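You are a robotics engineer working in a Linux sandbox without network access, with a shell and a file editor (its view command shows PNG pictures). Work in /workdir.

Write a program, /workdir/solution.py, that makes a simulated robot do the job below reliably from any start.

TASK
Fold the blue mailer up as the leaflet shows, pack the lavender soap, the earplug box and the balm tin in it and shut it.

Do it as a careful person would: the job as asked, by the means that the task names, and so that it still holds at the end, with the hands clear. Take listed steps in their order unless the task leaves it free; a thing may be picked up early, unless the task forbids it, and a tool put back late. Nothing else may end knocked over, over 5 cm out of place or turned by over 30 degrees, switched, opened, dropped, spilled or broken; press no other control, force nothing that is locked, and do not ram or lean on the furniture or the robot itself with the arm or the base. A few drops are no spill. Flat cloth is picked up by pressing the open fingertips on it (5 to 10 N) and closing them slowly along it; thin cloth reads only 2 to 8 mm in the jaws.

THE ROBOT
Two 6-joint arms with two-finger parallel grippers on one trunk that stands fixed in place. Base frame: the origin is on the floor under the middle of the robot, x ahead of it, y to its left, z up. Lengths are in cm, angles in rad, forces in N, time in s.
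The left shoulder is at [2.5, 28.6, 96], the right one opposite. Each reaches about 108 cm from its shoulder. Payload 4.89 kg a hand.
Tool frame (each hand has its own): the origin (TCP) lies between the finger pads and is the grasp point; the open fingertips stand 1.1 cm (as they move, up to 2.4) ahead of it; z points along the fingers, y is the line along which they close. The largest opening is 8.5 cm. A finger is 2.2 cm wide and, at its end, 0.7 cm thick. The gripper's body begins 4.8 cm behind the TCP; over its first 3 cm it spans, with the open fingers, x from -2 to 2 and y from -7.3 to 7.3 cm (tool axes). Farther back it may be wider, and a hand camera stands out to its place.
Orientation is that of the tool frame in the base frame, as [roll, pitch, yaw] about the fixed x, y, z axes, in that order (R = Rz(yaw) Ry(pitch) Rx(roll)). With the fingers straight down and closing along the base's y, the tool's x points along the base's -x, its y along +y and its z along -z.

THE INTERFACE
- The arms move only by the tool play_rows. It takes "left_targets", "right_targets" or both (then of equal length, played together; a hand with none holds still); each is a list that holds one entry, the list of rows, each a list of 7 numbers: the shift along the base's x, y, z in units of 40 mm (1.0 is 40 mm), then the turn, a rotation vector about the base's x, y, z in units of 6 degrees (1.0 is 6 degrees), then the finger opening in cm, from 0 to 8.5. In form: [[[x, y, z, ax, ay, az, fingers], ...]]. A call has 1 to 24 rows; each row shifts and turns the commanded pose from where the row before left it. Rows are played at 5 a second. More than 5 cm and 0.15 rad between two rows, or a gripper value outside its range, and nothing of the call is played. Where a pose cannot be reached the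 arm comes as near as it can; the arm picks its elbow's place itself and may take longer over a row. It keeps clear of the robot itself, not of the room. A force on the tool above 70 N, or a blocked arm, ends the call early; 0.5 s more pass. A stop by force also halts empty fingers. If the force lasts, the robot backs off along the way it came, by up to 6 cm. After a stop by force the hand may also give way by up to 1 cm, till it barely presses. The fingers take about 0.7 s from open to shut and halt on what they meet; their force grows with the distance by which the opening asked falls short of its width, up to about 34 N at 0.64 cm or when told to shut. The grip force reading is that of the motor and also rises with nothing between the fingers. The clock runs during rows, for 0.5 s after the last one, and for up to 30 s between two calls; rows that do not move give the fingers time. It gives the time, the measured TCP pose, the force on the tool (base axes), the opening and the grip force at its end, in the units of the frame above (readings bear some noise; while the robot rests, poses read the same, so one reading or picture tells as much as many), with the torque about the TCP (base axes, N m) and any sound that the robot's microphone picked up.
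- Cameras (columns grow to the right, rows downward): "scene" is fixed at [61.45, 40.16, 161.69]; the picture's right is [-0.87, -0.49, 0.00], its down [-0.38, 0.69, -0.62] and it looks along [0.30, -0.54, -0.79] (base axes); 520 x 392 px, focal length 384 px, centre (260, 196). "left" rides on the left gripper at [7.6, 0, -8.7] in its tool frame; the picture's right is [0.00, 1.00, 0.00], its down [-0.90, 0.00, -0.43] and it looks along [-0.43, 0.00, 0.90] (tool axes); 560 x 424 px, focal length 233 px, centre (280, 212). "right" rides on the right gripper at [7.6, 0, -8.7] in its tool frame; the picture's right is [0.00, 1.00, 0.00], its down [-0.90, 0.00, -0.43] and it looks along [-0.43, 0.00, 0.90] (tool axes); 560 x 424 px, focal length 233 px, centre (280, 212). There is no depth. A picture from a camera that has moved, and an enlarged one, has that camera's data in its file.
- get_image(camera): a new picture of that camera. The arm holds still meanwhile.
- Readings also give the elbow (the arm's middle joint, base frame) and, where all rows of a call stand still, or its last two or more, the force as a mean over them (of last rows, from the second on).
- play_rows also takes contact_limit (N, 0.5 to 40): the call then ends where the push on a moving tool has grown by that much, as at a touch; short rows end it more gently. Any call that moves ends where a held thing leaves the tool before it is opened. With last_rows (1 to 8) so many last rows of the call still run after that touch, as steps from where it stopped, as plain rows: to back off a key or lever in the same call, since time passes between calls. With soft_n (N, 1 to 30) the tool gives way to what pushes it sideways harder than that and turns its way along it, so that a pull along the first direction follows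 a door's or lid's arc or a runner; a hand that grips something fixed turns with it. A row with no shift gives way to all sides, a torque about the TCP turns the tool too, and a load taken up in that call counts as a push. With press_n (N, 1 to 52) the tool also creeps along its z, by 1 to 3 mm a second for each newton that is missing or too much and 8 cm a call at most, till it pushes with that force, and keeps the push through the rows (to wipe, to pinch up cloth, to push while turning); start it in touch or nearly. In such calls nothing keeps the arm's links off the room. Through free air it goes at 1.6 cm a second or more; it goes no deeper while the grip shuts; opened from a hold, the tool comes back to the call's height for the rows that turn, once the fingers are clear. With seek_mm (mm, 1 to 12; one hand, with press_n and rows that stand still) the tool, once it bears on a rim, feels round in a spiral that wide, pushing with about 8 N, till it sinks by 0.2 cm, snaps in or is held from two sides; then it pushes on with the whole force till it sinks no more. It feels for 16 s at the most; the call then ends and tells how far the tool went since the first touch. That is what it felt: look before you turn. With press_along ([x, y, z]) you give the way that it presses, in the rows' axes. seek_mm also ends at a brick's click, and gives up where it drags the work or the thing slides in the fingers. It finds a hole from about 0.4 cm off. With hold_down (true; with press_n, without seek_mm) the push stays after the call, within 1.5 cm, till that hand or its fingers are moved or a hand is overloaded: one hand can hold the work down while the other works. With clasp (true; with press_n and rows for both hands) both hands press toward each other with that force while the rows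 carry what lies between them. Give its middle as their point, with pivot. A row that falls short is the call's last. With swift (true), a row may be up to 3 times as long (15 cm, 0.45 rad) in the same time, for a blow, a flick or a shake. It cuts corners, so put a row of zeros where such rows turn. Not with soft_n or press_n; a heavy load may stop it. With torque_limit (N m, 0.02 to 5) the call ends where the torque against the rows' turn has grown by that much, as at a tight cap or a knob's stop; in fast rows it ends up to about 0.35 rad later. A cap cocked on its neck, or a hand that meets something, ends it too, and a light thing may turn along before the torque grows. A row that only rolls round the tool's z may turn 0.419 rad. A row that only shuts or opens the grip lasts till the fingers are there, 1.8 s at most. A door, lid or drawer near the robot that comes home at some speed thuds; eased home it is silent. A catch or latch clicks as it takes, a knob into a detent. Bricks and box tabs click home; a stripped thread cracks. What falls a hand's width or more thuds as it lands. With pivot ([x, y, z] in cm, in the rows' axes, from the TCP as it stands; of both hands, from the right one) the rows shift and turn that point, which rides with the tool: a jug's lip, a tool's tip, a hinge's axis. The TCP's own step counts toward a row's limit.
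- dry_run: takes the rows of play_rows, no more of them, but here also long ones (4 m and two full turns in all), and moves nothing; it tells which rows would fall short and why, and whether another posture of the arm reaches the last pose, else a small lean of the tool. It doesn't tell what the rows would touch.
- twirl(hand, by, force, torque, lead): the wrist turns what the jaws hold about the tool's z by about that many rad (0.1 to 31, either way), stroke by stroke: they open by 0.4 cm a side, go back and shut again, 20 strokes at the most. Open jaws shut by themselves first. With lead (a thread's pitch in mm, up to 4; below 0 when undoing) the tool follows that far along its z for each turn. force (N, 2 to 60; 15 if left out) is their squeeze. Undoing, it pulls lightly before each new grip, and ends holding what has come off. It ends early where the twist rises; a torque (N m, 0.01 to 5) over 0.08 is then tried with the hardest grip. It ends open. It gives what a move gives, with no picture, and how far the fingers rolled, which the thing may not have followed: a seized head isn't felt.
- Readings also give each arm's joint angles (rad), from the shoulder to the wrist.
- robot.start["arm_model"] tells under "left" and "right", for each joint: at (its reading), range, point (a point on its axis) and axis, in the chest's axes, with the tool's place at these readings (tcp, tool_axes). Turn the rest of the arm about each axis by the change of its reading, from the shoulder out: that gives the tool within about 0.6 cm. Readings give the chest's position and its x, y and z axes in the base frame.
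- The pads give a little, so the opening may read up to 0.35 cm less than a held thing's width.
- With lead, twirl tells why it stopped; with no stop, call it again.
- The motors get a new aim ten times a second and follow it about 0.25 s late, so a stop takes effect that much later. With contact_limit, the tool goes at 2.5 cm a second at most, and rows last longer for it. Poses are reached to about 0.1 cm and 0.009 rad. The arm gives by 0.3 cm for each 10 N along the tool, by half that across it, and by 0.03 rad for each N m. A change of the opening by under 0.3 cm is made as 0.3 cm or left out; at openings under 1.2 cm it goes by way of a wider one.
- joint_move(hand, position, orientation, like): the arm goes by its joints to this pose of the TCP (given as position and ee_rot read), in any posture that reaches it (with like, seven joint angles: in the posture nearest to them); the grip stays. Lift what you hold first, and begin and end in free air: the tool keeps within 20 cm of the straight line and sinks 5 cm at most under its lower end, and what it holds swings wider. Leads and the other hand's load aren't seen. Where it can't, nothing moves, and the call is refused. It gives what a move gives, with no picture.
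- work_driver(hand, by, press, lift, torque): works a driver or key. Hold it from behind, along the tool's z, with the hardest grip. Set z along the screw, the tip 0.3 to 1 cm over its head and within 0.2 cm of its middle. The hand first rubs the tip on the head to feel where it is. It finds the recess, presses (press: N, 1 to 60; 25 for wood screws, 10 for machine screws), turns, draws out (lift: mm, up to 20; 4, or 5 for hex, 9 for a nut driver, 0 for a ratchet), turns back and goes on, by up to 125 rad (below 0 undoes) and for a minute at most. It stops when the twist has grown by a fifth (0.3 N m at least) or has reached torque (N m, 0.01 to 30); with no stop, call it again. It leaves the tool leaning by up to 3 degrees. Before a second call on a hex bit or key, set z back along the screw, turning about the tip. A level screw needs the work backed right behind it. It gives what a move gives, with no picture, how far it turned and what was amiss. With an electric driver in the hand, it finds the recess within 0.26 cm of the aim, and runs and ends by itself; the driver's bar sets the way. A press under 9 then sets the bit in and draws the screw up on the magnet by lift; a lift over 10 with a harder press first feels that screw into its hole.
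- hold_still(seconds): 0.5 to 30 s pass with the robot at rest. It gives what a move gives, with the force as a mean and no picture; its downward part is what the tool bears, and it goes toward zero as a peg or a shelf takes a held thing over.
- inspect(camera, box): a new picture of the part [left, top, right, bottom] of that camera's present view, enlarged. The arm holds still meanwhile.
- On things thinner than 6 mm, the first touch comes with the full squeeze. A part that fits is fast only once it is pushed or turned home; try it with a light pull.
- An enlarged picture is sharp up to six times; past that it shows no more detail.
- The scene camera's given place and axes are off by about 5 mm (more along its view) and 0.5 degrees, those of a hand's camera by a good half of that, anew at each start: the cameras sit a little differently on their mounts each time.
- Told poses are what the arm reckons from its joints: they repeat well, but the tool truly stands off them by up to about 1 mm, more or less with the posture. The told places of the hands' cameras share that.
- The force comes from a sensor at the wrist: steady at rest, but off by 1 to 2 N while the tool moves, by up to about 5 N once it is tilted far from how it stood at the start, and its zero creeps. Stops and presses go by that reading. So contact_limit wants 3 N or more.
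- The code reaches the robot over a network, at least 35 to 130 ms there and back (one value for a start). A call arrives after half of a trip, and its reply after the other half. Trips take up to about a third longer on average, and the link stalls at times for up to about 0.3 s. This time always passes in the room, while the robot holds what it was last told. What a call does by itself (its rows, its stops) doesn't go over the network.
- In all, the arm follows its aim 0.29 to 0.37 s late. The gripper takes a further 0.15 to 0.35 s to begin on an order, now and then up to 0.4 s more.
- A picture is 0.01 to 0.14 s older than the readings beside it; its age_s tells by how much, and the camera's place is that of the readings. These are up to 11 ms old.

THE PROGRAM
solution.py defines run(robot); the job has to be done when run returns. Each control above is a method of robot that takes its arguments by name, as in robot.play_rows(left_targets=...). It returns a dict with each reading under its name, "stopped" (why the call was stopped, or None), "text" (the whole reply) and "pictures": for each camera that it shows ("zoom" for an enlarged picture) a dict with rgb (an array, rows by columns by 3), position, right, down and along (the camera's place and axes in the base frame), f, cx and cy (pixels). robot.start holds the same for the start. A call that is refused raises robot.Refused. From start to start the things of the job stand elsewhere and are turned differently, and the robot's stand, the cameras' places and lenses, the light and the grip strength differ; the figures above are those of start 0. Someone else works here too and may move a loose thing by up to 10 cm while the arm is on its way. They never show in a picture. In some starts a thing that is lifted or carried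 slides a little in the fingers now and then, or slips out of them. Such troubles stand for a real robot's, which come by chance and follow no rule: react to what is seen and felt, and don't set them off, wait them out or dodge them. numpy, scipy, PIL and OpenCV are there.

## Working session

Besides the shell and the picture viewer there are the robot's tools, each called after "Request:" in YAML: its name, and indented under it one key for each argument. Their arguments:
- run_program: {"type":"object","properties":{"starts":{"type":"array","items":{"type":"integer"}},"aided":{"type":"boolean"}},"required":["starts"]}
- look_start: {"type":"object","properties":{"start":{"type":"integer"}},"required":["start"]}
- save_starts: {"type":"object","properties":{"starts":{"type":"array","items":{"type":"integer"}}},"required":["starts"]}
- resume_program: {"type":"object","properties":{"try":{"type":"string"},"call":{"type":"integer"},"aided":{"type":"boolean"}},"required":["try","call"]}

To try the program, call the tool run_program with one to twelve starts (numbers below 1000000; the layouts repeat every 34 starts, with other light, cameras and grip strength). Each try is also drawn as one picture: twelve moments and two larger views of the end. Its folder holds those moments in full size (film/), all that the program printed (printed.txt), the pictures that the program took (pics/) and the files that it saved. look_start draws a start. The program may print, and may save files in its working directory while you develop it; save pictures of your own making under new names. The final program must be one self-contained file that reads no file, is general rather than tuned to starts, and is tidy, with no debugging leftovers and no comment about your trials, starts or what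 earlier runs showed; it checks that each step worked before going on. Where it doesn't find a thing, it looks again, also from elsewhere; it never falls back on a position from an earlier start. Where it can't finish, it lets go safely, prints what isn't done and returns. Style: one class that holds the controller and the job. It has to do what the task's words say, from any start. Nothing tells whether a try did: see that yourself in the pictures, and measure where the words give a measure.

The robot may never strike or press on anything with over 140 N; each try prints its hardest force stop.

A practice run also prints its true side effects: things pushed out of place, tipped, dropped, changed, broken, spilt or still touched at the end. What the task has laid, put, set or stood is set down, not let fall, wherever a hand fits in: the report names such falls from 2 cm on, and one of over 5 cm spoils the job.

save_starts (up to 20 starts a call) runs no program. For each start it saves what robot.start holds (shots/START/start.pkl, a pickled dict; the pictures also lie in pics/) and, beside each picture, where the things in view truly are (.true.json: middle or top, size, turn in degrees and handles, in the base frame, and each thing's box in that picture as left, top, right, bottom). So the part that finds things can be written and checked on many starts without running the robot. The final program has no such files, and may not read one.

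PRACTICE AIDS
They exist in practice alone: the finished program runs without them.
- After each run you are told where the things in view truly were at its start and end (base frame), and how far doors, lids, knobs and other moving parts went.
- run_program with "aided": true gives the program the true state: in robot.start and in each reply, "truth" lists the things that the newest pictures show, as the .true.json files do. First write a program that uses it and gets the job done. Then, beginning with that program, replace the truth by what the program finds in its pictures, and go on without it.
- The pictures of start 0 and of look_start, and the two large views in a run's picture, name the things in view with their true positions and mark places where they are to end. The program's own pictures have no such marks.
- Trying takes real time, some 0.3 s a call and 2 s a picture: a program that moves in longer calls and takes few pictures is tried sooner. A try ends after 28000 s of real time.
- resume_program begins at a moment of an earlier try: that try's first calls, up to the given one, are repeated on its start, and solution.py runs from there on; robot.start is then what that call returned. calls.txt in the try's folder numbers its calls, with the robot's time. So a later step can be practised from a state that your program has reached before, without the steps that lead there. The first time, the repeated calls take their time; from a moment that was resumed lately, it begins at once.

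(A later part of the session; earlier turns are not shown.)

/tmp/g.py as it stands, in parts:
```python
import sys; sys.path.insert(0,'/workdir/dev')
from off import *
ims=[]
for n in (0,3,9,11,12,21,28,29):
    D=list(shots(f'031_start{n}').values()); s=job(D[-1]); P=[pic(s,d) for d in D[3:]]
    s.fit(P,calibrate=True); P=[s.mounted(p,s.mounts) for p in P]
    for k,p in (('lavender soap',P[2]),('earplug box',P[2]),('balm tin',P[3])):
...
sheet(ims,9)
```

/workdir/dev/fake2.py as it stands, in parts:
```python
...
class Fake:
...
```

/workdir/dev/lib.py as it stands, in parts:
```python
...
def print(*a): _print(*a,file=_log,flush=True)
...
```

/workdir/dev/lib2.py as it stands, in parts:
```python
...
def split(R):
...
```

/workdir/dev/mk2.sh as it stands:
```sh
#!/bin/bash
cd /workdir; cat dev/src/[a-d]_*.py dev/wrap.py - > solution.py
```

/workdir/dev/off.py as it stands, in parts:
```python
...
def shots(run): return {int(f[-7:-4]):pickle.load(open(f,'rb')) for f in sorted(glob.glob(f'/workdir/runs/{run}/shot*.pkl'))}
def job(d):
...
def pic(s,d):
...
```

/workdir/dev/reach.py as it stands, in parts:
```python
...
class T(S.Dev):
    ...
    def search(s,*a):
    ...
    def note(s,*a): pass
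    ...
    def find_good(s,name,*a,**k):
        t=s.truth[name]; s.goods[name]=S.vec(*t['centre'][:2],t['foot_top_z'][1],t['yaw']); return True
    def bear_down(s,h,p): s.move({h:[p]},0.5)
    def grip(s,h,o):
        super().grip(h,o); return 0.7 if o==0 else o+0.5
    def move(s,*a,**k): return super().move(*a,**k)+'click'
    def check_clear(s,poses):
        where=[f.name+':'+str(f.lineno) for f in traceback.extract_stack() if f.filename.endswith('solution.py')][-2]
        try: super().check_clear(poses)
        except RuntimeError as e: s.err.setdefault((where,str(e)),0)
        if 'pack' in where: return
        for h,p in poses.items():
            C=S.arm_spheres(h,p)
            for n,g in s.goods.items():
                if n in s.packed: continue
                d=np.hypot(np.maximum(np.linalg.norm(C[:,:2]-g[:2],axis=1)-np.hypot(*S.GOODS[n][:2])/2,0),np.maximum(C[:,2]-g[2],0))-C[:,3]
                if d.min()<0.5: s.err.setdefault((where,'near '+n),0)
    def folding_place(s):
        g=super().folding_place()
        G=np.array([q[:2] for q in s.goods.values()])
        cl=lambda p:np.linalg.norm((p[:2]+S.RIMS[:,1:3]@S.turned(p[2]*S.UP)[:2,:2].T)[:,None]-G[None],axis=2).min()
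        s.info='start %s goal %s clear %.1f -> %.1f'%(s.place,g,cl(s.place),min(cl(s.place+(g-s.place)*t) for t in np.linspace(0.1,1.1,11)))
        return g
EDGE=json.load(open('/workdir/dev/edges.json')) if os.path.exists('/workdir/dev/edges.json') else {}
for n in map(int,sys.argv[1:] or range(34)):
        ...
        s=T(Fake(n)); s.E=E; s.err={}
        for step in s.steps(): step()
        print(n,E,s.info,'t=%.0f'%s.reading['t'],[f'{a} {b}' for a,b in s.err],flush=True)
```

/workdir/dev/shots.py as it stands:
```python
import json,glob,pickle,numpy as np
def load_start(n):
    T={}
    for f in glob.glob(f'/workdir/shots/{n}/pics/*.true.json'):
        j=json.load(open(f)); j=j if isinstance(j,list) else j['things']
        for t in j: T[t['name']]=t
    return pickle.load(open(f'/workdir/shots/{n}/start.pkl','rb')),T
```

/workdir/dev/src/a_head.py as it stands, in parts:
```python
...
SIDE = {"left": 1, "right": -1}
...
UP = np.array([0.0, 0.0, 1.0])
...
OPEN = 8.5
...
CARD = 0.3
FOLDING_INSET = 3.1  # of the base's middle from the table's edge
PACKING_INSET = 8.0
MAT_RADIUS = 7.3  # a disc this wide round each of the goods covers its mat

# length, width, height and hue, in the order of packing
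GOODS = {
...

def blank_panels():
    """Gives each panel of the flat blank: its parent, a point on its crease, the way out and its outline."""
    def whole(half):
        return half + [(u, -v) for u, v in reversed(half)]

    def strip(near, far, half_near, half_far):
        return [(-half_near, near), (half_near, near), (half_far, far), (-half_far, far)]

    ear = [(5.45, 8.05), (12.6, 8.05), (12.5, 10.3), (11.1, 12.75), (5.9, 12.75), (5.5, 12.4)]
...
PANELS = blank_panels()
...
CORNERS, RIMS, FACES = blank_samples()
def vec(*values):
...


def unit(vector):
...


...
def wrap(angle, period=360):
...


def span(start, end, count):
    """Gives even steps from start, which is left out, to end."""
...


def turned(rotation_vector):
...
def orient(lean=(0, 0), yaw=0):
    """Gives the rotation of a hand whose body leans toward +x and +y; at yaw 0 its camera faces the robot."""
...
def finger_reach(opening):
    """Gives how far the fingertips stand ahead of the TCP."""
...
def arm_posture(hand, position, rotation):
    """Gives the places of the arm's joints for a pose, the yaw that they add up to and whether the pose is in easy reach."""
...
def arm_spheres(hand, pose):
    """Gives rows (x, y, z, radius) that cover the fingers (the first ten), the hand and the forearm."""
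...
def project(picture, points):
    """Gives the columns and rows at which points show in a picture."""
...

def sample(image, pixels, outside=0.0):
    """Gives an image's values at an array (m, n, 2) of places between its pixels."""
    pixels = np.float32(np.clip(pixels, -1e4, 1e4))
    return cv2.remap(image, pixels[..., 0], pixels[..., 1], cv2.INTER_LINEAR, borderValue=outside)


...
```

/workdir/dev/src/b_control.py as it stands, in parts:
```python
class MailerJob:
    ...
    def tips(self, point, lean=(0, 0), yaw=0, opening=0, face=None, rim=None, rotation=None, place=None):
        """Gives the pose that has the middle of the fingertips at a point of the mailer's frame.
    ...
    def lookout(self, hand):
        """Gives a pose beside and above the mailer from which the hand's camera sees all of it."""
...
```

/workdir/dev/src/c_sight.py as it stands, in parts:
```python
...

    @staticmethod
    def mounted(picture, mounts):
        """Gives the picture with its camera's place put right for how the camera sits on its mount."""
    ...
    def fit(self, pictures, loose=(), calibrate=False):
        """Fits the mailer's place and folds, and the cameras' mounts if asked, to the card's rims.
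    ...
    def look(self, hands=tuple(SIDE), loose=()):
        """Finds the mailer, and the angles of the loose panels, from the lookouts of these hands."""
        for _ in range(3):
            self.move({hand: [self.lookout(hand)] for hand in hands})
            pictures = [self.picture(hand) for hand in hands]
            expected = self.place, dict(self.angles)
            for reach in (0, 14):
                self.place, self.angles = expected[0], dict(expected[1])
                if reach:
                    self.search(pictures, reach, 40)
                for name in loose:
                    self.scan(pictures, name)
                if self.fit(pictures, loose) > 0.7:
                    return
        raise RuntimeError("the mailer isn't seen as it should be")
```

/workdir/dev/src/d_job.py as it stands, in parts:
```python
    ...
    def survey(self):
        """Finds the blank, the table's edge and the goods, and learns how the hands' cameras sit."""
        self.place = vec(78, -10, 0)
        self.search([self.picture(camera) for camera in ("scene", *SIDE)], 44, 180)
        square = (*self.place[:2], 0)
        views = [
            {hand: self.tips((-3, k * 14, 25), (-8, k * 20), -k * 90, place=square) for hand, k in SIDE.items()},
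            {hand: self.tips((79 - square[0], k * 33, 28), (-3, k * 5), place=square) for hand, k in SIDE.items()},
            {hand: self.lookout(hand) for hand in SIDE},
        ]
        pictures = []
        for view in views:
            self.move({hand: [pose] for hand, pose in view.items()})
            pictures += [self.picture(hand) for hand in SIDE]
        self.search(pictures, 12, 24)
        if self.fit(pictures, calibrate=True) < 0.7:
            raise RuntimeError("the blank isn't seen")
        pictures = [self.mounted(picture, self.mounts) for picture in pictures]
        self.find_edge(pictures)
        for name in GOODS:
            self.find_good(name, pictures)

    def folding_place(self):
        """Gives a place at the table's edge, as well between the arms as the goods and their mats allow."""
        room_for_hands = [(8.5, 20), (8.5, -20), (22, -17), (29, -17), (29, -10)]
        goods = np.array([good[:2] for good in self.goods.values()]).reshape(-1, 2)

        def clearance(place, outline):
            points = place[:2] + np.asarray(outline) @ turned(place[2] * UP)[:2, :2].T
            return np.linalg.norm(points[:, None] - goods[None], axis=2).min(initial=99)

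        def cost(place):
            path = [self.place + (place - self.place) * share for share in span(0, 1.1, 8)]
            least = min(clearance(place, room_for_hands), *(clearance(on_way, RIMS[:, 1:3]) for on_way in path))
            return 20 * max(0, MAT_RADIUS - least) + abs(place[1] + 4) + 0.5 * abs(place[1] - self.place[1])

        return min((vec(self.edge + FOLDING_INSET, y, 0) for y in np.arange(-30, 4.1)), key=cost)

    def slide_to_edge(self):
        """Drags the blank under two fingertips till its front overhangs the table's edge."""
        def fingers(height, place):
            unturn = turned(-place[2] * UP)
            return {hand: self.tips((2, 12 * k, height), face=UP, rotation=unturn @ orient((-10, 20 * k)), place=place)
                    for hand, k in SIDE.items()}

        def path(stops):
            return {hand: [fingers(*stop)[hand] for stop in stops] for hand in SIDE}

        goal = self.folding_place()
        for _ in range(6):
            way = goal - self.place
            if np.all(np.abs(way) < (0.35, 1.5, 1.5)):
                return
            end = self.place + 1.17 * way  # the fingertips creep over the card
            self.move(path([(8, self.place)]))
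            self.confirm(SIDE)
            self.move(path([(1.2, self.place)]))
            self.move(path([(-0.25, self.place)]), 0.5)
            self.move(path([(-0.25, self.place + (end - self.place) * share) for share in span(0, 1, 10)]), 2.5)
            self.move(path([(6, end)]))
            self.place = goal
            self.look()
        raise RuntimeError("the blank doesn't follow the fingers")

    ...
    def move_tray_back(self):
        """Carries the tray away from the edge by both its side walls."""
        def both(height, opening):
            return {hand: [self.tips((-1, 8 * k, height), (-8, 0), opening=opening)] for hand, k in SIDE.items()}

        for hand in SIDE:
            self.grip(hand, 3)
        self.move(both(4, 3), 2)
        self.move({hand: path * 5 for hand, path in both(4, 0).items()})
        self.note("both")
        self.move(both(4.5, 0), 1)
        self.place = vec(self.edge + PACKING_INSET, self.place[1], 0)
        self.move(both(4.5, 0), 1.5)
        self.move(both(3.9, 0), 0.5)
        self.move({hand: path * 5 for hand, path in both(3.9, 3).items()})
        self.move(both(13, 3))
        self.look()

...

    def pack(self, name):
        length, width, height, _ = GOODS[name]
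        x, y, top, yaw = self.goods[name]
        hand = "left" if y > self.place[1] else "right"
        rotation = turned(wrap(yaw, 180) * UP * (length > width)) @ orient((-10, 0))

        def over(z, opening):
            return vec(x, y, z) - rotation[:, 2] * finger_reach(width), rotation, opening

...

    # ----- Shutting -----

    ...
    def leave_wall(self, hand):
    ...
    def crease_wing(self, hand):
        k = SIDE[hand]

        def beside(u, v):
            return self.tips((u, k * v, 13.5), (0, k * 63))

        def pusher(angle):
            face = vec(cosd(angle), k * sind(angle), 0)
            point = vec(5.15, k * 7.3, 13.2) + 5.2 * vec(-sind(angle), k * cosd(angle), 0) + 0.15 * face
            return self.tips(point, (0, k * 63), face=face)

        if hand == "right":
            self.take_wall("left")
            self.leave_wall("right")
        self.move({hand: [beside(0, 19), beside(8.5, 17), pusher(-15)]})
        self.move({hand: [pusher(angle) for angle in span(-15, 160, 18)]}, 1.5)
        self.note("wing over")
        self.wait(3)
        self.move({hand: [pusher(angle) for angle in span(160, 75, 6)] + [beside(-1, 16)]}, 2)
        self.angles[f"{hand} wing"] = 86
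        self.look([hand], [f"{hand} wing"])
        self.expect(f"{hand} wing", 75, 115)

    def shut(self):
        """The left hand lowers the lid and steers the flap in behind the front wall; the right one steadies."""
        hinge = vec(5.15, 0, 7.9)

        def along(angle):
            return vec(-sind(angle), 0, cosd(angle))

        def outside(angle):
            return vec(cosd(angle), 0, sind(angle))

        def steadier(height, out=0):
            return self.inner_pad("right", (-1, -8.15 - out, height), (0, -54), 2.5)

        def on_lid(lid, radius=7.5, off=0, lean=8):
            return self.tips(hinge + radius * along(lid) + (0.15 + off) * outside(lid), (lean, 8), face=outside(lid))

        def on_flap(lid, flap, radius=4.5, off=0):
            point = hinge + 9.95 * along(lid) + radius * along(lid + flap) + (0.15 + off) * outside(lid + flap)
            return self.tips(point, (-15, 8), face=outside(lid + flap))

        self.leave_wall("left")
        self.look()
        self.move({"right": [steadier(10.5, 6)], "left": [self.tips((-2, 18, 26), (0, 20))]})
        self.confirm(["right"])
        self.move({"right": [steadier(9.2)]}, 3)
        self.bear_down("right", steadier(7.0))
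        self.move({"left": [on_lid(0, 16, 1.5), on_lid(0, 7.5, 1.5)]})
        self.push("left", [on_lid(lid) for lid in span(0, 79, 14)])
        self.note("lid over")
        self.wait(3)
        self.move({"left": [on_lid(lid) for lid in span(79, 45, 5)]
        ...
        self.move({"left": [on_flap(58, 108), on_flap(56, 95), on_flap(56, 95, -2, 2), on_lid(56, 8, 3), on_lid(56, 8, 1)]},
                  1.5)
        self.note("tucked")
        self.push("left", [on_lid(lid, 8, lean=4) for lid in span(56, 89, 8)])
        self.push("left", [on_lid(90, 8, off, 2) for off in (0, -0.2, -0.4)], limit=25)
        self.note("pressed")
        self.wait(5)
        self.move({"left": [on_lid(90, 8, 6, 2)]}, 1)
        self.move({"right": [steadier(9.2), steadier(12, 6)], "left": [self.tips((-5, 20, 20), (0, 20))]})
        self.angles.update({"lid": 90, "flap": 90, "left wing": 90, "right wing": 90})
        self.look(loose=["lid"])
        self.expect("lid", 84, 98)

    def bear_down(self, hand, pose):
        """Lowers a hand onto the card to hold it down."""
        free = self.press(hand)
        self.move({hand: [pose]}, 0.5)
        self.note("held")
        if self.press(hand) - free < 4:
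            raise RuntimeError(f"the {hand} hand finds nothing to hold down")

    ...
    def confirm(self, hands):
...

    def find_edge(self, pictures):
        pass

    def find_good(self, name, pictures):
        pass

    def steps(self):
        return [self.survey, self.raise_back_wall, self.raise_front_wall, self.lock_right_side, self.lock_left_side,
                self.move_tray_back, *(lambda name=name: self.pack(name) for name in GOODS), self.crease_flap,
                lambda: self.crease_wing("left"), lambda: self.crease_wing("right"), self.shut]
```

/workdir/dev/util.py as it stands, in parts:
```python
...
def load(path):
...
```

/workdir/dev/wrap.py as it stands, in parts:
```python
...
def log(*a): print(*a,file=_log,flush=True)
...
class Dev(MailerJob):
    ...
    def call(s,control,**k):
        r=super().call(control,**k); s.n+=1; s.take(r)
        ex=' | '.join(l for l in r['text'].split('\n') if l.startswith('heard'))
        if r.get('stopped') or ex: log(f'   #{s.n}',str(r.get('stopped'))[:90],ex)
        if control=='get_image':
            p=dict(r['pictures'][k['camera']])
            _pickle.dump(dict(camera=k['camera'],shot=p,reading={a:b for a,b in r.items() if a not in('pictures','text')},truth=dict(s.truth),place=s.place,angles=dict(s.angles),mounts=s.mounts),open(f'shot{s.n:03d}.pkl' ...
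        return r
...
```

View /workdir/view/a.png

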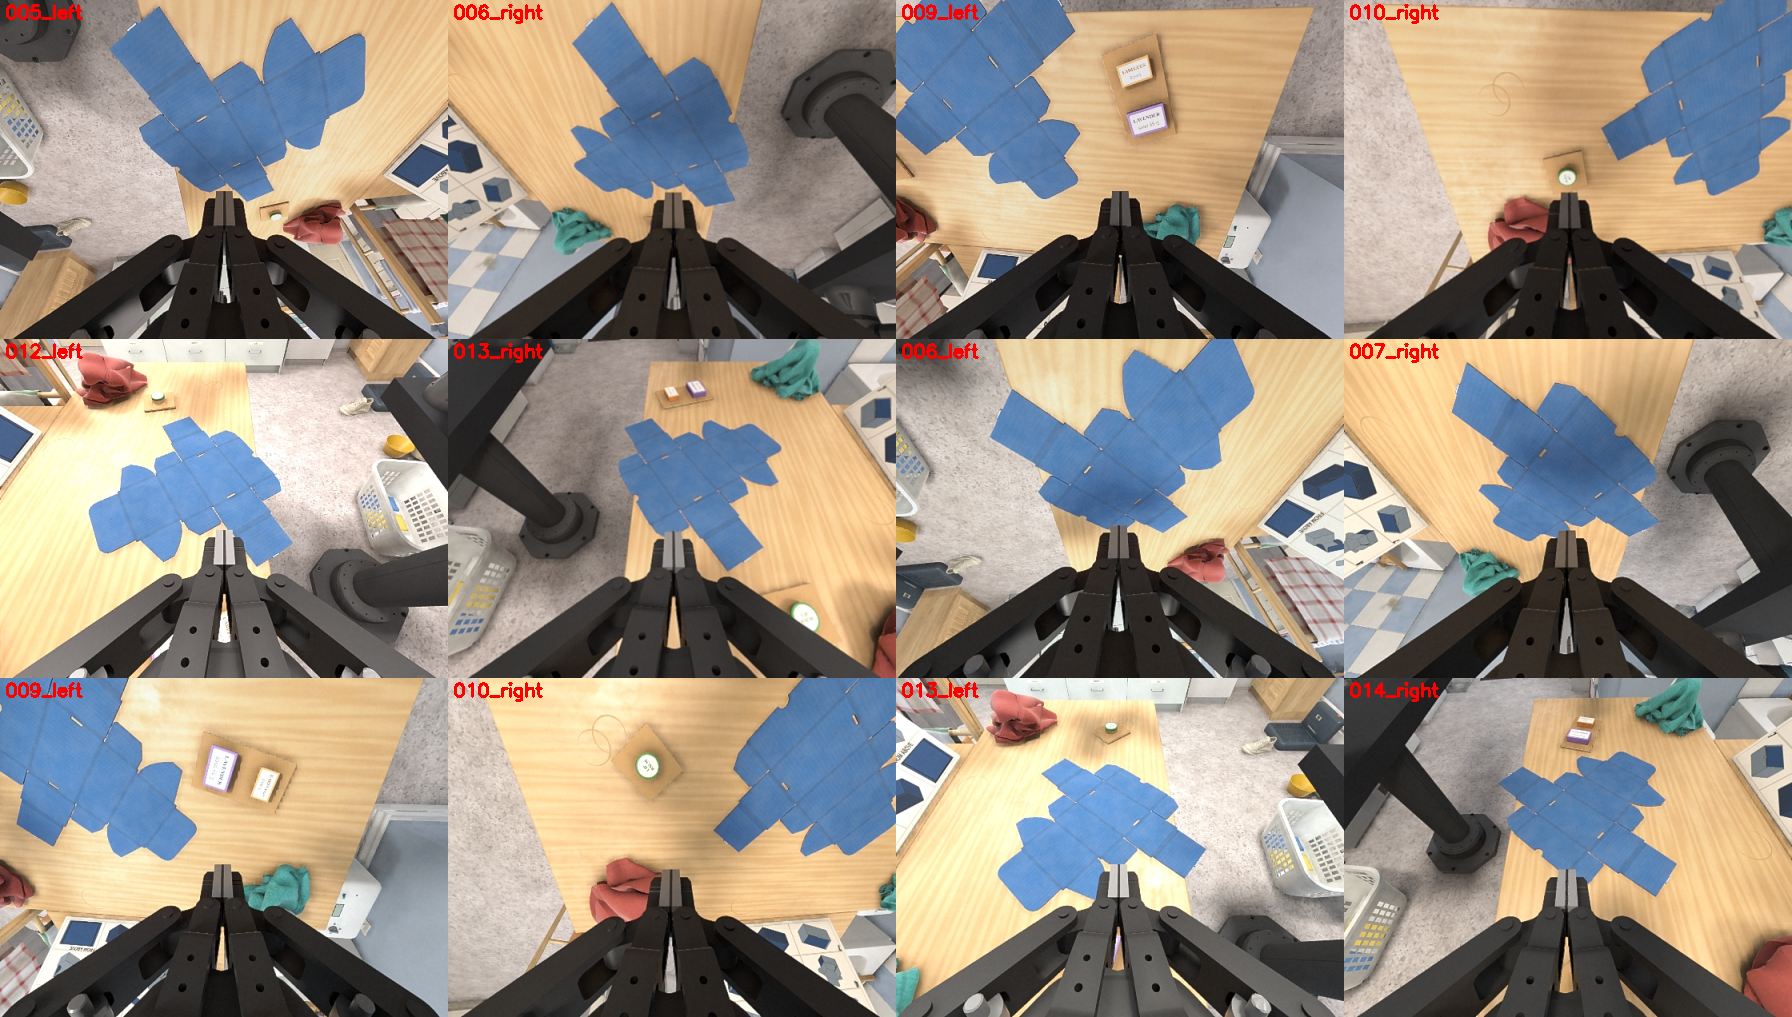

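```bash
cd /workdir && sed -i "s/reading={a:b for a,b in r.items() if a not in('pictures','text')}/reading={a:b for a,b in s.reading.items() if a not in('pictures','text','truth','arm_model')},edge=s.edge,goods=dict(s.goods)/" dev/wrap.py && python3 - <<'E'
import glob,pickle,numpy as np
from scipy.spatial.transform import Rotation as Rot
M=np.array([[0,1,0],[-0.9038,0,-0.4279],[-0.4279,0,0.9038]]).T
for run in glob.glob('runs/031_*'):
    fs=sorted(glob.glob(run+'/shot*.pkl')); D=[pickle.load(open(f,'rb')) for f in fs]
    for i,(f,d) in enumerate(zip(fs,D)):
        j=1 if i<3 else 3+(i-3)//2*2
        for e in D[j:j+2]:
            s=e['shot']; R=np.column_stack([s['right'],s['down'],s['along']])@M.T; h=e['camera']
            d['reading'].update({h+'_position':s['position']-R@[7.6,0,-8.7],h+'_ee_rot':Rot.from_matrix(R).as_euler('xyz'),h+'_gripper_width':8.5*(i<3)})
        pickle.dump(d,open(f,'wb'))
E
python3 /tmp/g.py
```

```text
0 lave label 232 228 229 | border 179 147 190 | mat 186 145  99 | wood [213. 174. 138.]
0 earp label 231 227 226 | border 227 193 148 | mat 187 145 100 | wood [213. 174. 138.]
0 balm label 241 237 224 | border 157 166 122 | mat 196 150 100 | wood [211. 170. 126.]
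3 lave label 197 200 199 | border 135 122 168 | mat 132 111  79 | wood [156. 135. 110.]
3 earp label 198 200 198 | border 189 158 124 | mat 140 117  82 | wood [156. 135. 110.]
3 balm label 233 251 246 | border 116 157 116 | mat 167 149 108 | wood [180. 165. 135.]
9 lave label 230 231 231 | border 175 147 185 | mat 185 147  98 | wood [206. 172. 130.]
9 earp label 230 231 228 | border 224 191 142 | mat 178 141  94 | wood [206. 172. 130.]
9 balm label 219 223 222 | border 159 177 139 | mat 184 145  98 | wood [179. 147. 119.]
11 lave label 250 253 254 | border 207 176 227 | mat 211 169 117 | wood [239. 206. 164.]
11 earp label 251 253 252 | border 248 222 174 | mat 213 169 116 | wood [239. 206. 164.]
11 balm label 254 254 240 | border 133 163 108 | mat 196 154 102 | wood [214. 173. 134.]
12 lave label 233 252 254 | border 170 161 221 | mat 174 153 116 | wood [214. 197. 168.]
12 earp label 235 252 253 | border 232 216 183 | mat 186 164 125 | wood [214. 197. 168.]
12 balm label 222 219 212 | border 103 128  89 | mat 162 130  93 | wood [181. 150. 121.]
21 lave label 255 254 254 | border 203 168 202 | mat 212 163 105 | wood [247. 200. 147.]
21 earp label 255 254 252 | border 248 216 165 | mat 216 164 105 | wood [247. 200. 147.]
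21 balm label 253 253 231 | border 154 164 109 | mat 201 151  95 | wood [233. 184. 134.]
28 lave label 254 254 254 | border 177 153 205 | mat 182 149 103 | wood [226. 193. 153.]
28 earp label 254 254 252 | border 249 219 179 | mat 199 163 112 | wood [226. 193. 153.]
28 balm label 252 254 244 | border 145 171 128 | mat 178 151 103 | wood [220. 195. 154.]
29 lave label 254 253 253 | border 208 175 219 | mat 202 158 107 | wood [240. 197. 155.]
29 earp label 254 253 249 | border 251 217 171 | mat 201 155 102 | wood [240. 197. 155.]
29 balm label 254 255 253 | border 152 191 125 | mat 228 174 114 | wood [253. 204. 159.]
```

View /workdir/view/a.png

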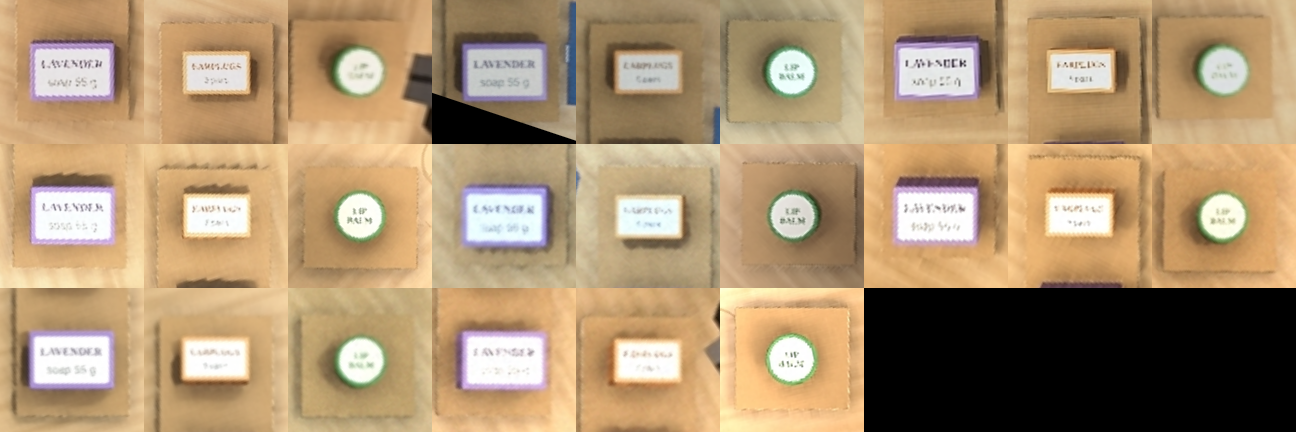

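```bash
cd /workdir/dev/src && python3 - <<'E'
s=open('a_head.py').read()
a=s.index('# length, width, height and hue'); b=s.index('def blank_panels')
s=s[:a]+'''# In the order of packing. Each has a white label on top, in a border of its own hue that is as much
# greener than grey as its tint tells.
GOODS = {
    "lavender soap": {"size": (7.0, 4.8, 1.8), "label": (6.1, 4.0), "round": False, "hue": 270, "tint": -0.25},
    "earplug box": {"size": (5.6, 3.6, 1.7), "label": (4.9, 2.95), "round": False, "hue": 28, "tint": 0.02},
    "balm tin": {"size": (4.3, 4.3, 1.7), "label": (3.45, 3.45), "round": True, "hue": 130, "tint": 0.22},
}


'''+s[b:]
s=s.replace('''def sample(image''','''def on_level(picture, pixels, z):
    """Gives the x and y at which pixels' rays meet a level plane."""
    rays = np.c_[(pixels - picture["centre"]) / picture["f"], np.ones(len(pixels))] @ picture["axes"].T
    return picture["position"][:2] + rays[:, :2] * (z - picture["position"][2]) / np.minimum(rays[:, 2:], -1e-3)


def sample(image''')
open('a_head.py','w').write(s)
s=open('d_job.py').read()
a=s.index('    def find_edge'); b=s.index('    def steps')
s=s[:a]+s[b:]
open('d_job.py','w').write(s)
s=open('c_sight.py').read()
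s+='''    def find_edge(self, pictures):
        """Finds where, going ahead, the grey floor gives way to the wooden table."""
        xs = np.arange(self.place[0] - 30, self.place[0] - 3, 0.05)
        strip = np.dstack(np.broadcast_arrays(xs[None], self.place[1] + np.arange(-25, 25, 0.5)[:, None], self.table))
        rises = []
        for picture in pictures:
            pixels = project(picture, strip)
            red, _, blue = cv2.split(sample(picture["rgb"], pixels))
            warmth = np.where(sample(picture["card"], pixels) < -0.9, np.log((red + 4) / (blue + 4)), np.nan)
            rises.append(np.nan_to_num(np.clip(warmth[:, 10:] - warmth[:, :-10], -0.5, 0.5)))
        rise = np.vstack(rises).mean(axis=0)
        if rise.max() < 0.04:
            raise RuntimeError("the table's edge isn't seen")
        self.edge = np.average(xs[5:-5], weights=np.maximum(rise - 0.7 * rise.max(), 0))

    def find_good(self, name, pictures, top=2.6):
        """Finds one of the goods by its label or, if that is face down, by its colour.

        Gives its x, y and yaw for a top that high over the table, or None."""
        good, found = GOODS[name], [(1.0, None)]
        for picture in pictures:
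            rgb = cv2.GaussianBlur(picture["rgb"], (0, 0), 0.6)
            hue, saturation, _ = cv2.split(cv2.cvtColor(rgb, cv2.COLOR_RGB2HSV))
            own = np.abs(wrap(hue - good["hue"])) < 25
            masks = [(rgb.min(axis=2) > level, good["label"]) for level in range(70, 250, 15)]
            masks += [(own & (saturation > level), good["size"][:2]) for level in (0.3, 0.45, 0.6, 0.7)]
            for mask, size in masks:
                for contour in cv2.findContours(np.uint8(mask), cv2.RETR_LIST, cv2.CHAIN_APPROX_NONE)[0]:
                    if not 25 < len(contour) < 900:
                        continue
                    pixels = contour[:, 0].astype(float)
                    outline = cv2.convexHull(np.float32(on_level(picture, pixels, self.table + top)))
                    (x, y), sides, yaw = cv2.minAreaRect(outline)
                    misfit = np.abs(np.log((vec(max(sides), min(sides)) + 0.12) / size)).sum() / 0.35
                    if misfit > 1 or not self.edge - 3 < x < self.edge + 48:
                        continue
                    fill = cv2.contourArea(outline) / np.prod(sides)
                    solid = cv2.contourArea(contour) / max(cv2.contourArea(cv2.convexHull(contour)), 1)
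                    misfit += abs(fill - (0.8 if good["round"] else 0.96)) / 0.25 + max(0, 0.9 - solid) / 0.1
                    middle = pixels.mean(axis=0)
                    within, border = (np.median(sample(rgb, (middle + scale * (pixels - middle))[None])[0], axis=0)
                                      for scale in (0.8, 1.14))
                    if size == good["label"]:
                        tint = 1 - (border[0] + border[2]) / (2 * border[1] + 1)
                        misfit += abs(np.clip(tint, -0.25, 0.22) - good["tint"]) / 0.3
                        misfit += max(0, 0.82 - within.min() / within.max()) / 0.1
                        misfit += max(0, border.min() / within.min() - 0.8) / 0.1
                    else:
                        misfit += 0.4 + (not mask[int(middle[1]), int(middle[0])])
                    found.append((misfit, vec(x, y, wrap(yaw + 90 * (sides[1] > sides[0]), 180))))
        self.dev_found = found
        return min(found, key=lambda candidate: candidate[0])[1]

'''
open('c_sight.py','w').write(s)
E
cd /workdir; dev/mk2.sh </dev/null; cat > /tmp/g.py <<'E'
import sys,time; sys.path.insert(0,'/workdir/dev')
from off import *
for n in (0,3,9,11,12,21,28,29):
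    D=list(shots(f'031_start{n}').values()); s=job(D[-1]); P=[pic(s,d) for d in D[3:]]
    sh=s.fit(P,calibrate=True); P=[s.mounted(p,s.mounts) for p in P]
    E=[]
    for Q in ([P[4]],[P[5]],P[4:]): s.find_edge(Q); E.append(s.edge)
    print(n,'share %.2f'%sh,'edge',np.array(E))
    for k in GOODS:
        t=s.truth[k]; tr=vec(*t['centre'][:2],wrap(t['yaw'],180)); out=''; t0=time.time()
        for p in P:
            g=s.find_good(k,[p]); F=s.dev_found[1:]
            good=[m for m,q in F if np.linalg.norm((q-tr)[:2])<1.5]; bad=[m for m,q in F if np.linalg.norm((q-tr)[:2])>=1.5]
            out+=' | %.2f/%.2f'%(min(good,default=9),min(bad,default=9))+(' %.1f %.1f %3.0f'%(*(g-tr)[:2],wrap((g-tr)[2],180)) if g is not None else '')
        print('  ',k[:4],out,'%.1fs'%(time.time()-t0))
E
python3 /tmp/g.py
```

```text
0 share 0.99 edge [62.   61.94 61.97]
   lave  | 9.00/3.41 | 9.00/8.95 | 0.33/1.49 0.0 0.0   0 | 9.00/5.74 | 9.00/5.53 | 0.76/1.53 0.0 0.3   0 0.7s
   earp  | 9.00/5.46 | 9.00/7.88 | 0.21/4.05 0.0 0.1   0 | 9.00/3.98 | 9.00/2.86 | 0.42/1.99 0.0 0.2   1 0.7s
   balm  | 0.91/8.51 0.1 0.1 -88 | 9.00/9.00 | 9.00/5.97 | 0.41/6.03 -0.0 0.0  75 | 1.37/2.39 | 0.55/8.05 0.2 0.2 -47 0.8s
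3 share 1.00 edge [57.03 57.08 57.05]
   lave  | 9.00/12.97 | 0.84/9.00 -0.0 0.5   1 | 0.25/1.36 -0.0 -0.1   1 | 9.00/9.00 | 9.00/7.16 | 0.75/1.83 0.0 0.3   0 0.7s
   earp  | 9.00/5.65 | 9.00/3.86 | 0.16/10.85 -0.0 -0.1   1 | 9.00/6.17 | 9.00/2.78 | 0.21/6.63 0.0 0.1   1 0.7s
   balm  | 9.00/9.00 | 9.00/9.00 | 9.00/9.00 | 0.11/9.00 -0.1 -0.0  29 | 0.61/9.00 -0.1 -0.1  36 | 9.00/6.80 0.7s
9 share 0.99 edge [61.93 61.92 61.93]
   lave  | 9.00/8.98 | 0.76/9.00 0.1 0.4  -0 | 0.39/1.45 0.0 0.1   0 | 9.00/5.21 | 9.00/6.47 | 0.76/1.60 -0.0 0.5   1 0.7s
   earp  | 9.00/2.67 | 9.00/7.03 | 0.19/7.51 -0.1 0.1   2 | 9.00/6.78 | 9.00/2.37 | 0.19/1.94 0.0 0.3   1 0.8s
   balm  | 9.00/9.36 | 9.00/9.00 | 9.00/5.60 | 0.39/7.13 0.1 0.0 -31 | 0.71/2.68 0.1 -0.1  85 | 9.00/8.08 0.7s
11 share 0.99 edge [57.08 57.1  57.09]
   lave  | 9.00/6.67 | 9.00/9.00 | 0.29/1.49 0.1 -0.0  -0 | 9.00/8.70 | 9.00/4.58 | 0.68/1.42 0.1 0.3  -0 0.8s
   earp  | 9.00/3.77 | 4.05/9.09 | 0.21/7.09 0.1 0.0  -0 | 9.00/6.47 | 9.00/1.48 | 0.75/2.48 0.2 0.1   0 0.8s
   balm  | 9.00/7.56 | 9.00/7.58 | 9.00/6.92 | 0.11/6.49 0.0 -0.0 -44 | 0.74/3.03 -0.0 0.1 -41 | 9.00/9.00 0.7s
12 share 1.00 edge [62.04 62.   62.02]
   lave  | 9.00/7.01 | 0.98/6.39 0.2 0.3   3 | 0.42/1.68 0.1 0.1  -0 | 9.00/7.29 | 9.00/7.47 | 0.60/1.56 0.1 0.4   1 0.8s
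   earp  | 9.00/5.78 | 9.00/9.00 | 0.22/3.61 -0.0 0.1  -0 | 9.00/7.26 | 9.00/3.60 | 0.29/3.88 0.1 0.2  -1 0.7s
   balm  | 9.00/9.00 | 9.00/10.14 | 9.00/7.99 | 0.20/3.68 -0.0 0.0  88 | 8.83/12.04 | 9.00/8.15 0.7s
21 share 0.99 edge [61.86 62.08 61.96]
   lave  | 9.00/6.79 | 1.17/1.61 | 0.53/1.40 0.1 -0.0  -0 | 9.00/6.45 | 9.00/2.70 | 1.00/1.40 0.8s
   earp  | 9.00/4.05 | 0.71/2.64 0.3 0.5  -8 | 0.26/3.66 -0.0 -0.1  -0 | 9.00/4.24 | 9.00/2.22 | 0.34/6.96 0.1 0.1  -2 0.8s
   balm  | 9.00/5.08 | 9.00/6.27 | 9.00/10.14 | 0.28/6.08 -0.1 0.0  43 | 0.65/5.19 -0.1 0.0  45 | 9.00/9.00 0.8s
28 share 0.99 edge [57.14 56.92 57.03]
   lave  | 9.00/9.00 | 9.00/5.37 | 0.31/1.59 0.0 0.0   0 | 9.00/6.70 | 9.00/5.50 | 0.83/1.46 -0.1 0.3   2 0.8s
   earp  | 9.00/6.45 | 9.00/4.53 | 0.16/3.54 0.1 0.0   0 | 9.00/5.10 | 9.00/1.66 | 0.51/2.26 0.0 0.1  -1 0.7s
   balm  | 9.00/5.30 | 9.00/9.00 | 9.00/3.20 | 0.27/9.32 0.1 -0.1  39 | 0.81/5.45 0.2 -0.3  40 | 9.00/9.79 0.8s
29 share 0.99 edge [56.88 56.98 56.93]
   lave  | 9.00/7.00 | 0.84/1.64 0.2 0.2  -1 | 0.33/1.19 0.1 -0.1  -0 | 9.00/6.15 | 0.77/4.87 0.3 -0.2  -1 | 0.70/1.40 0.1 0.0  -0 0.8s
   earp  | 9.00/9.00 | 0.96/2.32 0.1 -0.0  -3 | 0.14/5.11 -0.0 -0.1  -1 | 9.00/5.23 | 9.00/2.57 | 0.62/2.02 -0.1 -0.3  -1 0.8s
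   balm  | 9.00/5.33 | 9.00/8.54 | 9.00/4.79 | 0.21/3.77 -0.1 -0.0  13 | 0.79/10.06 -0.1 -0.6 -75 | 9.00/2.00 0.9s
```

```bash
cd /workdir/dev/src && python3 - <<'E'
s=open('d_job.py').read()
def sub(a,b,new):
    global s
    i=s.index(a); j=s.index(b,i); s=s[:i]+new+s[j:]
sub('        square = (*self.place[:2], 0)','    def slide_to_edge','''        square = (*self.place[:2], 0)
        slanting = {hand: self.tips((-3, k * 14, 25), (-8, k * 20), -k * 90, place=square) for hand, k in SIDE.items()}
        pictures = self.pictures_from(slanting) + self.pictures_from(self.over_table(33))
        pictures += self.pictures_from({hand: self.lookout(hand) for hand in SIDE})
        self.search(pictures, 12, 24)
        if self.fit(pictures, calibrate=True) < 0.7:
            raise RuntimeError("the blank isn't seen")
        pictures = [self.mounted(picture, self.mounts) for picture in pictures]
        self.find_edge(pictures[-2:])
        for name in GOODS:
            self.goods[name] = self.find_good(name, pictures)
            if self.goods[name] is None:
                self.hunt(name)
                self.look()

    def free_place(self, inset, outline, room=()):
        """Gives a place that far in from the table's edge, as well between the arms as the goods allow.

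        The outline keeps off their mats on the way there, and the room for the hands does at the end."""
        goods = np.array([good[:2] for good in self.goods.values()])

        def clearance(place, points):
            points = place[:2] + np.reshape(points, (-1, 2)) @ turned(place[2] * UP)[:2, :2].T
            return np.linalg.norm(points[:, None] - goods[None], axis=2).min(initial=99)

        def cost(place):
            path = [self.place + (place - self.place) * share for share in span(0, 1.1, 8)]
            least = min(clearance(place, room), *(clearance(on_way, outline) for on_way in path))
            return 20 * max(0, MAT_RADIUS - least) + abs(place[1] + 4) + 0.5 * abs(place[1] - self.place[1])

        return min((vec(self.edge + inset, y, 0) for y in np.arange(-34, 4.1)), key=cost)

''')
s=s.replace('''        goal = self.folding_place()
''','''        room = [(9, 21), (9, -21), (22, -17), (29, -17), (29, -10)]
        goal = self.free_place(FOLDING_INSET, RIMS[:, 1:3], room)
''')
s=s.replace('''        self.place = vec(self.edge + PACKING_INSET, self.place[1], 0)
''','''        outline = list(itertools.product((-5, 0, 5), (-8, 0, 8)))
        self.place = self.free_place(PACKING_INSET, outline, 1.7 * np.array(outline))
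''')
sub('    def pack(self','    # ----- Shutting','''    def reach_for(self, name):
        """Gives the hand that takes one of the goods and its rotation, which leans as it will in the tray."""
        x, y, yaw = self.goods[name]
        yaws = np.arange(-60, 61, 15) if GOODS[name]["round"] else (yaw, wrap(yaw + 180))
        for hand in sorted(SIDE, key=lambda hand: SIDE[hand] * (self.place[1] - y)):
            for yaw in sorted(yaws, key=abs):
                rotation = turned(yaw * UP) @ orient((-10, 0))
                if all(arm_posture(hand, vec(x, y, self.table + z), rotation)["easy"] for z in (2, 18)):
                    return hand, rotation
        raise RuntimeError(f"the {name} is out of reach")

    def holds(self, hand):
        return self.reading[f"{hand}_grip_force"] > 8

    def pick(self, name):
        """Takes one of the goods across its width and lifts it; gives the hand."""
        _, width, _ = GOODS[name]["size"]
        wide = width + 2.4

        def over(height, opening, ahead=0):
            tip = vec(*self.goods[name][:2], self.table + height) - ahead * unit(rotation[:, 0] * (1, 1, 0))
            return tip - rotation[:, 2] * finger_reach(opening), rotation, opening

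        for _ in range(4):
            hand, rotation = self.reach_for(name)
            for pose in (over(16, OPEN), over(6, wide)):
                seen = self.find_good(name, self.pictures_from({hand: pose}))
                self.note(f"{name} seen {seen}")
                still = seen is not None and np.all(np.abs(wrap(seen - self.goods[name], 180)[:2]) < 1.2)
                if seen is not None:
                    self.goods[name] = seen
                if not still:
                    break
            else:
                break
            self.move({hand: [(vec(*pose[0][:2], self.table + 20), rotation, OPEN)]})
            if seen is None:
                self.hunt(name)
            self.move({hand: [self.lookout(hand)] for hand in SIDE})
        else:
            raise RuntimeError(f"the {name} doesn't stay in view")
        self.move({hand: [over(3.2, wide)]}, 2)
        self.move({hand: [over(-0.4, wide)]}, 0.35, touch=4)
        position = self.pose(hand)[0]
        ground = (position + rotation[:, 2] * finger_reach(wide))[2] - self.table
        self.note(f"ground {ground:.2f}")
        if ground > 1.7:
            raise RuntimeError(f"a finger met something beside the {name}")
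        self.move({hand: [(*over(ground + 0.4, width)[:2], wide)]}, 1)
        if abs(self.grip(hand, width - 0.4) - width) > 0.45 or not self.holds(hand):
            raise RuntimeError(f"the {name} isn't between the fingers")
        self.note("gripped")
        self.move({hand: [(*over(13, width)[:2], width - 0.4)]}, 2.5)
        return hand

    def pack(self, name):
        """Lays one of the goods in the middle of the tray, on those before it: the hand fits in nowhere else."""
        _, width, height = GOODS[name]["size"]
        floor = CARD + sum(GOODS[below]["size"][2] for below in self.packed)
        hand = self.pick(name)

        def inside(z, opening=width - 0.4, u=0.3, v=0):
            return (*self.tips((u, SIDE[hand] * v, z), (-10, 0), opening=width)[:2], opening)

        def carry(path, step):
            if self.holds(hand):
                self.move({hand: path}, step)
            if not self.holds(hand):
                raise RuntimeError(f"the {name} has slipped out")

        carry([inside(13, u=-3, v=16), inside(13, u=-1)], 3)
        self.confirm([hand])
        carry([inside(9.5), inside(floor + 1.8)], 2.5)
        self.move({hand: [inside(floor - 0.6)]}, 0.25, touch=3)
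        self.note("down")
        self.grip(hand, width + 0.7)
        self.move({hand: [inside(9.5, width + 0.7), inside(13, width + 0.7, u=-1)]}, 3)
        seen = self.find_good(name, self.pictures_from({hand: self.tips((-2, 0, 19), (-5, 0), opening=OPEN)}), floor + height)
        self.note(f"in box {seen}")
        self.packed.append(name)
        self.move({hand: [inside(19, OPEN, u=-5, v=20)]})
        self.look()

''')
s=s.replace('"""The left hand lowers the lid and steers the flap in behind the front wall; the right one steadies."""','"""The right hand lowers the lid and steers the flap in behind the front wall; the left one steadies."""')
i=s.index('    def shut(self'); j=s.index('    def bear_down')
t=s[i:j].replace('"left"','"LL"').replace('"right"','"left"').replace('"LL"','"right"').replace('self.leave_wall("right")','self.leave_wall("left")')
t=t.replace('(-1, -8.15 - out, height), (0, -54)','(-1, 8.15 + out, height), (0, 54)').replace('(lean, 8)','(lean, -8)').replace('(-15, 8)','(-15, -8)').replace('(-2, 18, 26), (0, 20)','(-2, -18, 26), (0, -20)').replace('(-5, 20, 20), (0, 20)','(-5, -20, 20), (0, -20)')
s=s[:i]+t+s[j:]
open('d_job.py','w').write(s)
s=open('c_sight.py').read()
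s=s.replace('''    @staticmethod
    def mounted''','''    def pictures_from(self, poses):
        self.move({hand: [pose] for hand, pose in poses.items()})
        return [self.picture(hand) for hand in poses]

    @staticmethod
    def mounted''')
s=s.replace('''            self.move({hand: [self.lookout(hand)] for hand in hands})
            pictures = [self.picture(hand) for hand in hands]
''','''            pictures = self.pictures_from({hand: self.lookout(hand) for hand in hands})
''')
s+='''    def over_table(self, aside, x=78):
        """Gives poses from which the hands look straight down on the table, that far to the mailer's sides."""
        return {hand: self.tips((0, k * aside, 28), (-3, k * 5), place=(x, self.place[1], 0)) for hand, k in SIDE.items()}

    def hunt(self, name):
        """Looks all over the table for one of the goods."""
        for aside, x in ((33, 78), (24, 66), (45, 66), (45, 82), (24, 78)):
            seen = self.find_good(name, self.pictures_from(self.over_table(aside, x)))
            if seen is not None:
                self.goods[name] = seen
                return
        raise RuntimeError(f"the {name} isn't seen")

'''
open('c_sight.py','w').write(s)
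s=open('../reach.py').read()
s=s.replace("t=s.truth[name]; s.goods[name]=S.vec(*t['centre'][:2],t['foot_top_z'][1],t['yaw']); return True","t=s.truth[name]; return S.vec(*t['centre'][:2],S.wrap(t['yaw'],180))\n    def holds(s,h): return True")
s=s.replace("if 'pack' in where: return","if any(f.name=='pack' for f in traceback.extract_stack()): return").replace("S.GOODS[n][:2]","S.GOODS[n]['size'][:2]").replace("C[:,2]-g[2]","C[:,2]-76.7")
s=s.replace("def folding_place(s):\n        g=super().folding_place()","def free_place(s,inset,*a):\n        g=super().free_place(inset,*a)\n        if inset>5: s.info+=' pack %.0f'%g[1]; return g")
s=s.replace("else o+0.5","else o+0.4").replace("for step in s.steps(): step()","for step in s.steps():\n            try: step()\n            except RuntimeError as e: s.err['raised',str(e)]=0")
open('../reach.py','w').write(s)
E
cd /workdir; python3 - <<'E'
# table edge of every layout, from the start pictures (for the offline reach check only)
import sys,json; sys.path.insert(0,'dev')
from shots import *; from util import *
E={}
for n in range(34):
    st,T=load_start(n); y=T['blue mailer']['centre'][1]; sc=[]
    for e in (57,62):
        v=0
        for c in st['pictures'].values():
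            P=np.stack(np.broadcast_arrays(np.array([e-2.3,e+2.3])[None],np.arange(y-30,y+30,.5)[:,None],74.),-1); uv=project(c,P).astype(np.float32)-.5
            im=cv2.remap(np.float32(c['rgb']),uv[...,0],uv[...,1],cv2.INTER_LINEAR); w=np.log((im[...,0]+4)/(im[...,2]+4)); ok=(w>-.3).all(1)&(im.min((1,2))>40)
            v+=(w[ok,1]-w[ok,0]).sum()
        sc.append(v)
    E[n]=(57,62)[int(np.argmax(sc))]
print(E); json.dump(E,open('dev/edges.json','w'))
E
dev/mk2.sh </dev/null; python3 dev/reach.py
```

```text
{0: 62, 1: 57, 2: 57, 3: 57, 4: 57, 5: 57, 6: 57, 7: 62, 8: 62, 9: 62, 10: 57, 11: 57, 12: 62, 13: 57, 14: 57, 15: 62, 16: 62, 17: 57, 18: 57, 19: 57, 20: 57, 21: 62, 22: 62, 23: 62, 24: 62, 25: 57, 26: 62, 27: 57, 28: 57, 29: 57, 30: 57, 31: 57, 32: 62, 33: 62}
0 62 start [ 73.2 -20.7  31. ] goal [ 65.1 -19.    0. ] clear 11.8 -> 7.8 pack -8 t=468 []
1 57 start [71.5 -6.  -8. ] goal [60.1 -4.   0. ] clear 8.0 -> 8.3 pack -4 t=468 []
2 57 start [ 72.2 -11.5   6. ] goal [60.1 -4.   0. ] clear 8.1 -> 9.0 pack -4 t=463 []
3 57 start [74.8 -8.2 15. ] goal [ 60.1 -23.    0. ] clear 5.8 -> 6.8 pack -4 t=471 []
4 57 start [73.1 -2.4  9. ] goal [60.1 -4.   0. ] clear 7.1 -> 7.8 pack -4 t=460 []
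5 57 start [72.2 -3.7 22. ] goal [60.1 -4.   0. ] clear 10.7 -> 10.9 pack -4 t=461 []
6 57 start [ 74.3   1.9 -34. ] goal [ 60.1 -10.    0. ] clear 8.5 -> 6.6 pack -4 t=462 []
7 62 start [ 72.3 -20.1  25. ] goal [ 65.1 -19.    0. ] clear 6.1 -> 7.0 pack -4 t=434 ['raised the earplug box is out of reach']
8 62 start [ 71.5 -20.1  11. ] goal [ 65.1 -16.    0. ] clear 9.4 -> 7.9 pack -9 t=464 []
9 62 start [ 75.1 -15.3  12. ] goal [ 65.1 -14.    0. ] clear 7.4 -> 7.4 pack -5 t=463 []
10 57 start [ 75.1 -12.1 -44. ] goal [ 60.1 -17.    0. ] clear 13.2 -> 7.6 pack -4 t=464 []
11 57 start [ 72.5 -37.4  49. ] goal [ 60.1 -32.    0. ] clear 7.7 -> 7.6 pack -27 t=464 ['fold_ears:732 near lavender soap']
12 62 start [ 74.  -15.3  30. ] goal [ 65.1 -13.    0. ] clear 7.3 -> 7.7 pack -9 t=464 []
13 57 start [ 73.4   0.  -23. ] goal [ 60.1 -12.    0. ] clear 5.8 -> 6.7 pack -4 t=461 []
14 57 start [71. -6. -3.] goal [60.1 -4.   0. ] clear 10.0 -> 10.7 pack -4 t=463 []
15 62 start [ 76.1 -18.8 -40. ] goal [ 65.1 -18.    0. ] clear 9.5 -> 7.2 pack -9 t=463 []
16 62 start [ 74.2 -20.5 -35. ] goal [ 65.1 -13.    0. ] clear 7.9 -> 7.4 pack -4 t=463 []
17 57 start [74.7 -5.5 16. ] goal [60.1 -4.   0. ] clear 10.7 -> 11.3 pack -4 t=461 []
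18 57 start [70.  -8.3 -1. ] goal [ 60.1 -16.    0. ] clear 6.0 -> 6.9 pack -4 t=462 []
19 57 start [ 72.9  -3.  -15. ] goal [60.1 -4.   0. ] clear 7.6 -> 8.0 pack -4 t=460 []
20 57 start [73.8 -1.8  2. ] goal [60.1 -7.   0. ] clear 6.4 -> 6.9 pack -4 t=466 []
21 62 start [ 72.4 -20.4  12. ] goal [65.1 -8.   0. ] clear 9.4 -> 7.6 pack -4 t=465 []
22 62 start [ 73.7 -18.7   8. ] goal [ 65.1 -10.    0. ] clear 9.0 -> 7.3 pack -9 t=466 ['fold_ears:732 near lavender soap']
23 62 start [ 75.9 -14.5 -25. ] goal [ 65.1 -27.    0. ] clear 8.7 -> 5.4 pack -11 t=463 ["nudge_walls_in:753 the left arm can't reach there", 'fold_ears:732 near balm tin']
24 62 start [ 73.  -18.8  15. ] goal [ 65.1 -10.    0. ] clear 12.3 -> 7.9 pack -8 t=464 []
25 57 start [74.  -4.5  6. ] goal [60.1 -4.   0. ] clear 8.2 -> 7.4 pack -4 t=463 []
26 62 start [ 74.5 -19.3 -18. ] goal [65.1 -6.   0. ] clear 13.1 -> 7.7 pack -4 t=461 []
27 57 start [74.  -5.6  1. ] goal [60.1 -4.   0. ] clear 8.7 -> 7.3 pack -4 t=462 []
28 57 start [ 75.6  -5.3 -28. ] goal [60.1 -4.   0. ] clear 9.4 -> 9.2 pack -4 t=461 []
29 57 start [ 70.  -35.2 -21. ] goal [ 60.1 -32.    0. ] clear 6.6 -> 7.0 pack -4 t=436 ['raised the earplug box is out of reach']
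30 57 start [ 75.1  -6.1 -22. ] goal [60.1 -4.   0. ] clear 8.8 -> 7.9 pack -4 t=462 []
31 57 start [74.3  1.3 18. ] goal [60.1 -4.   0. ] clear 7.2 -> 8.0 pack -4 t=468 []
32 62 start [ 71.5 -18.6  -4. ] goal [ 65.1 -13.    0. ] clear 8.7 -> 7.6 pack -7 t=466 []
33 62 start [ 74.3 -21.5  14. ] goal [ 65.1 -10.    0. ] clear 11.2 -> 7.4 pack -4 t=432 ['raised the lavender soap is out of reach']
```

```bash
cd /workdir && cat > /tmp/room.py <<'E'
import sys; sys.argv=['x','99']; src=open('/workdir/dev/reach.py').read().split('EDGE=json')[0]; exec(src)
pts=[]
class U(T):
    def check_clear(s,poses):
        names=[f.name for f in traceback.extract_stack()]
        if 'pack' in names or 'slide_to_edge' in names or 'survey' in names: return
        for h,p in poses.items():
            C=S.arm_spheres(h,p); dz=np.maximum(C[:,2]-76.8,0); low=dz<C[:,3]
            for c,d in zip(C[low],dz[low]): pts.append((c[0]-s.place[0],c[1]-s.place[1],np.sqrt(c[3]**2-d*d)))
s=U(Fake(1)); s.E=57; s.err={}
for step in s.steps(): step()
import cv2
im=np.full((70*10,60*10,3),255,np.uint8); f=lambda u,v:(int((30-v)*10),int((45-u)*10))
for u,v,r in pts: cv2.circle(im,f(u,v),int(r*10),(150,150,255),-1)
for n,(_,_,_,o) in S.PANELS.items(): cv2.polylines(im,[np.int32([f(*p) for p in o])],True,(255,0,0))
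for k in range(-30,45,5): cv2.putText(im,str(k),f(k,29.5),0,.4,0); cv2.putText(im,str(k),f(-22,k),0,.4,0)
cv2.imwrite('/workdir/view/a.png',im)
E
python3 /tmp/room.py
```

```text
(no output)
```

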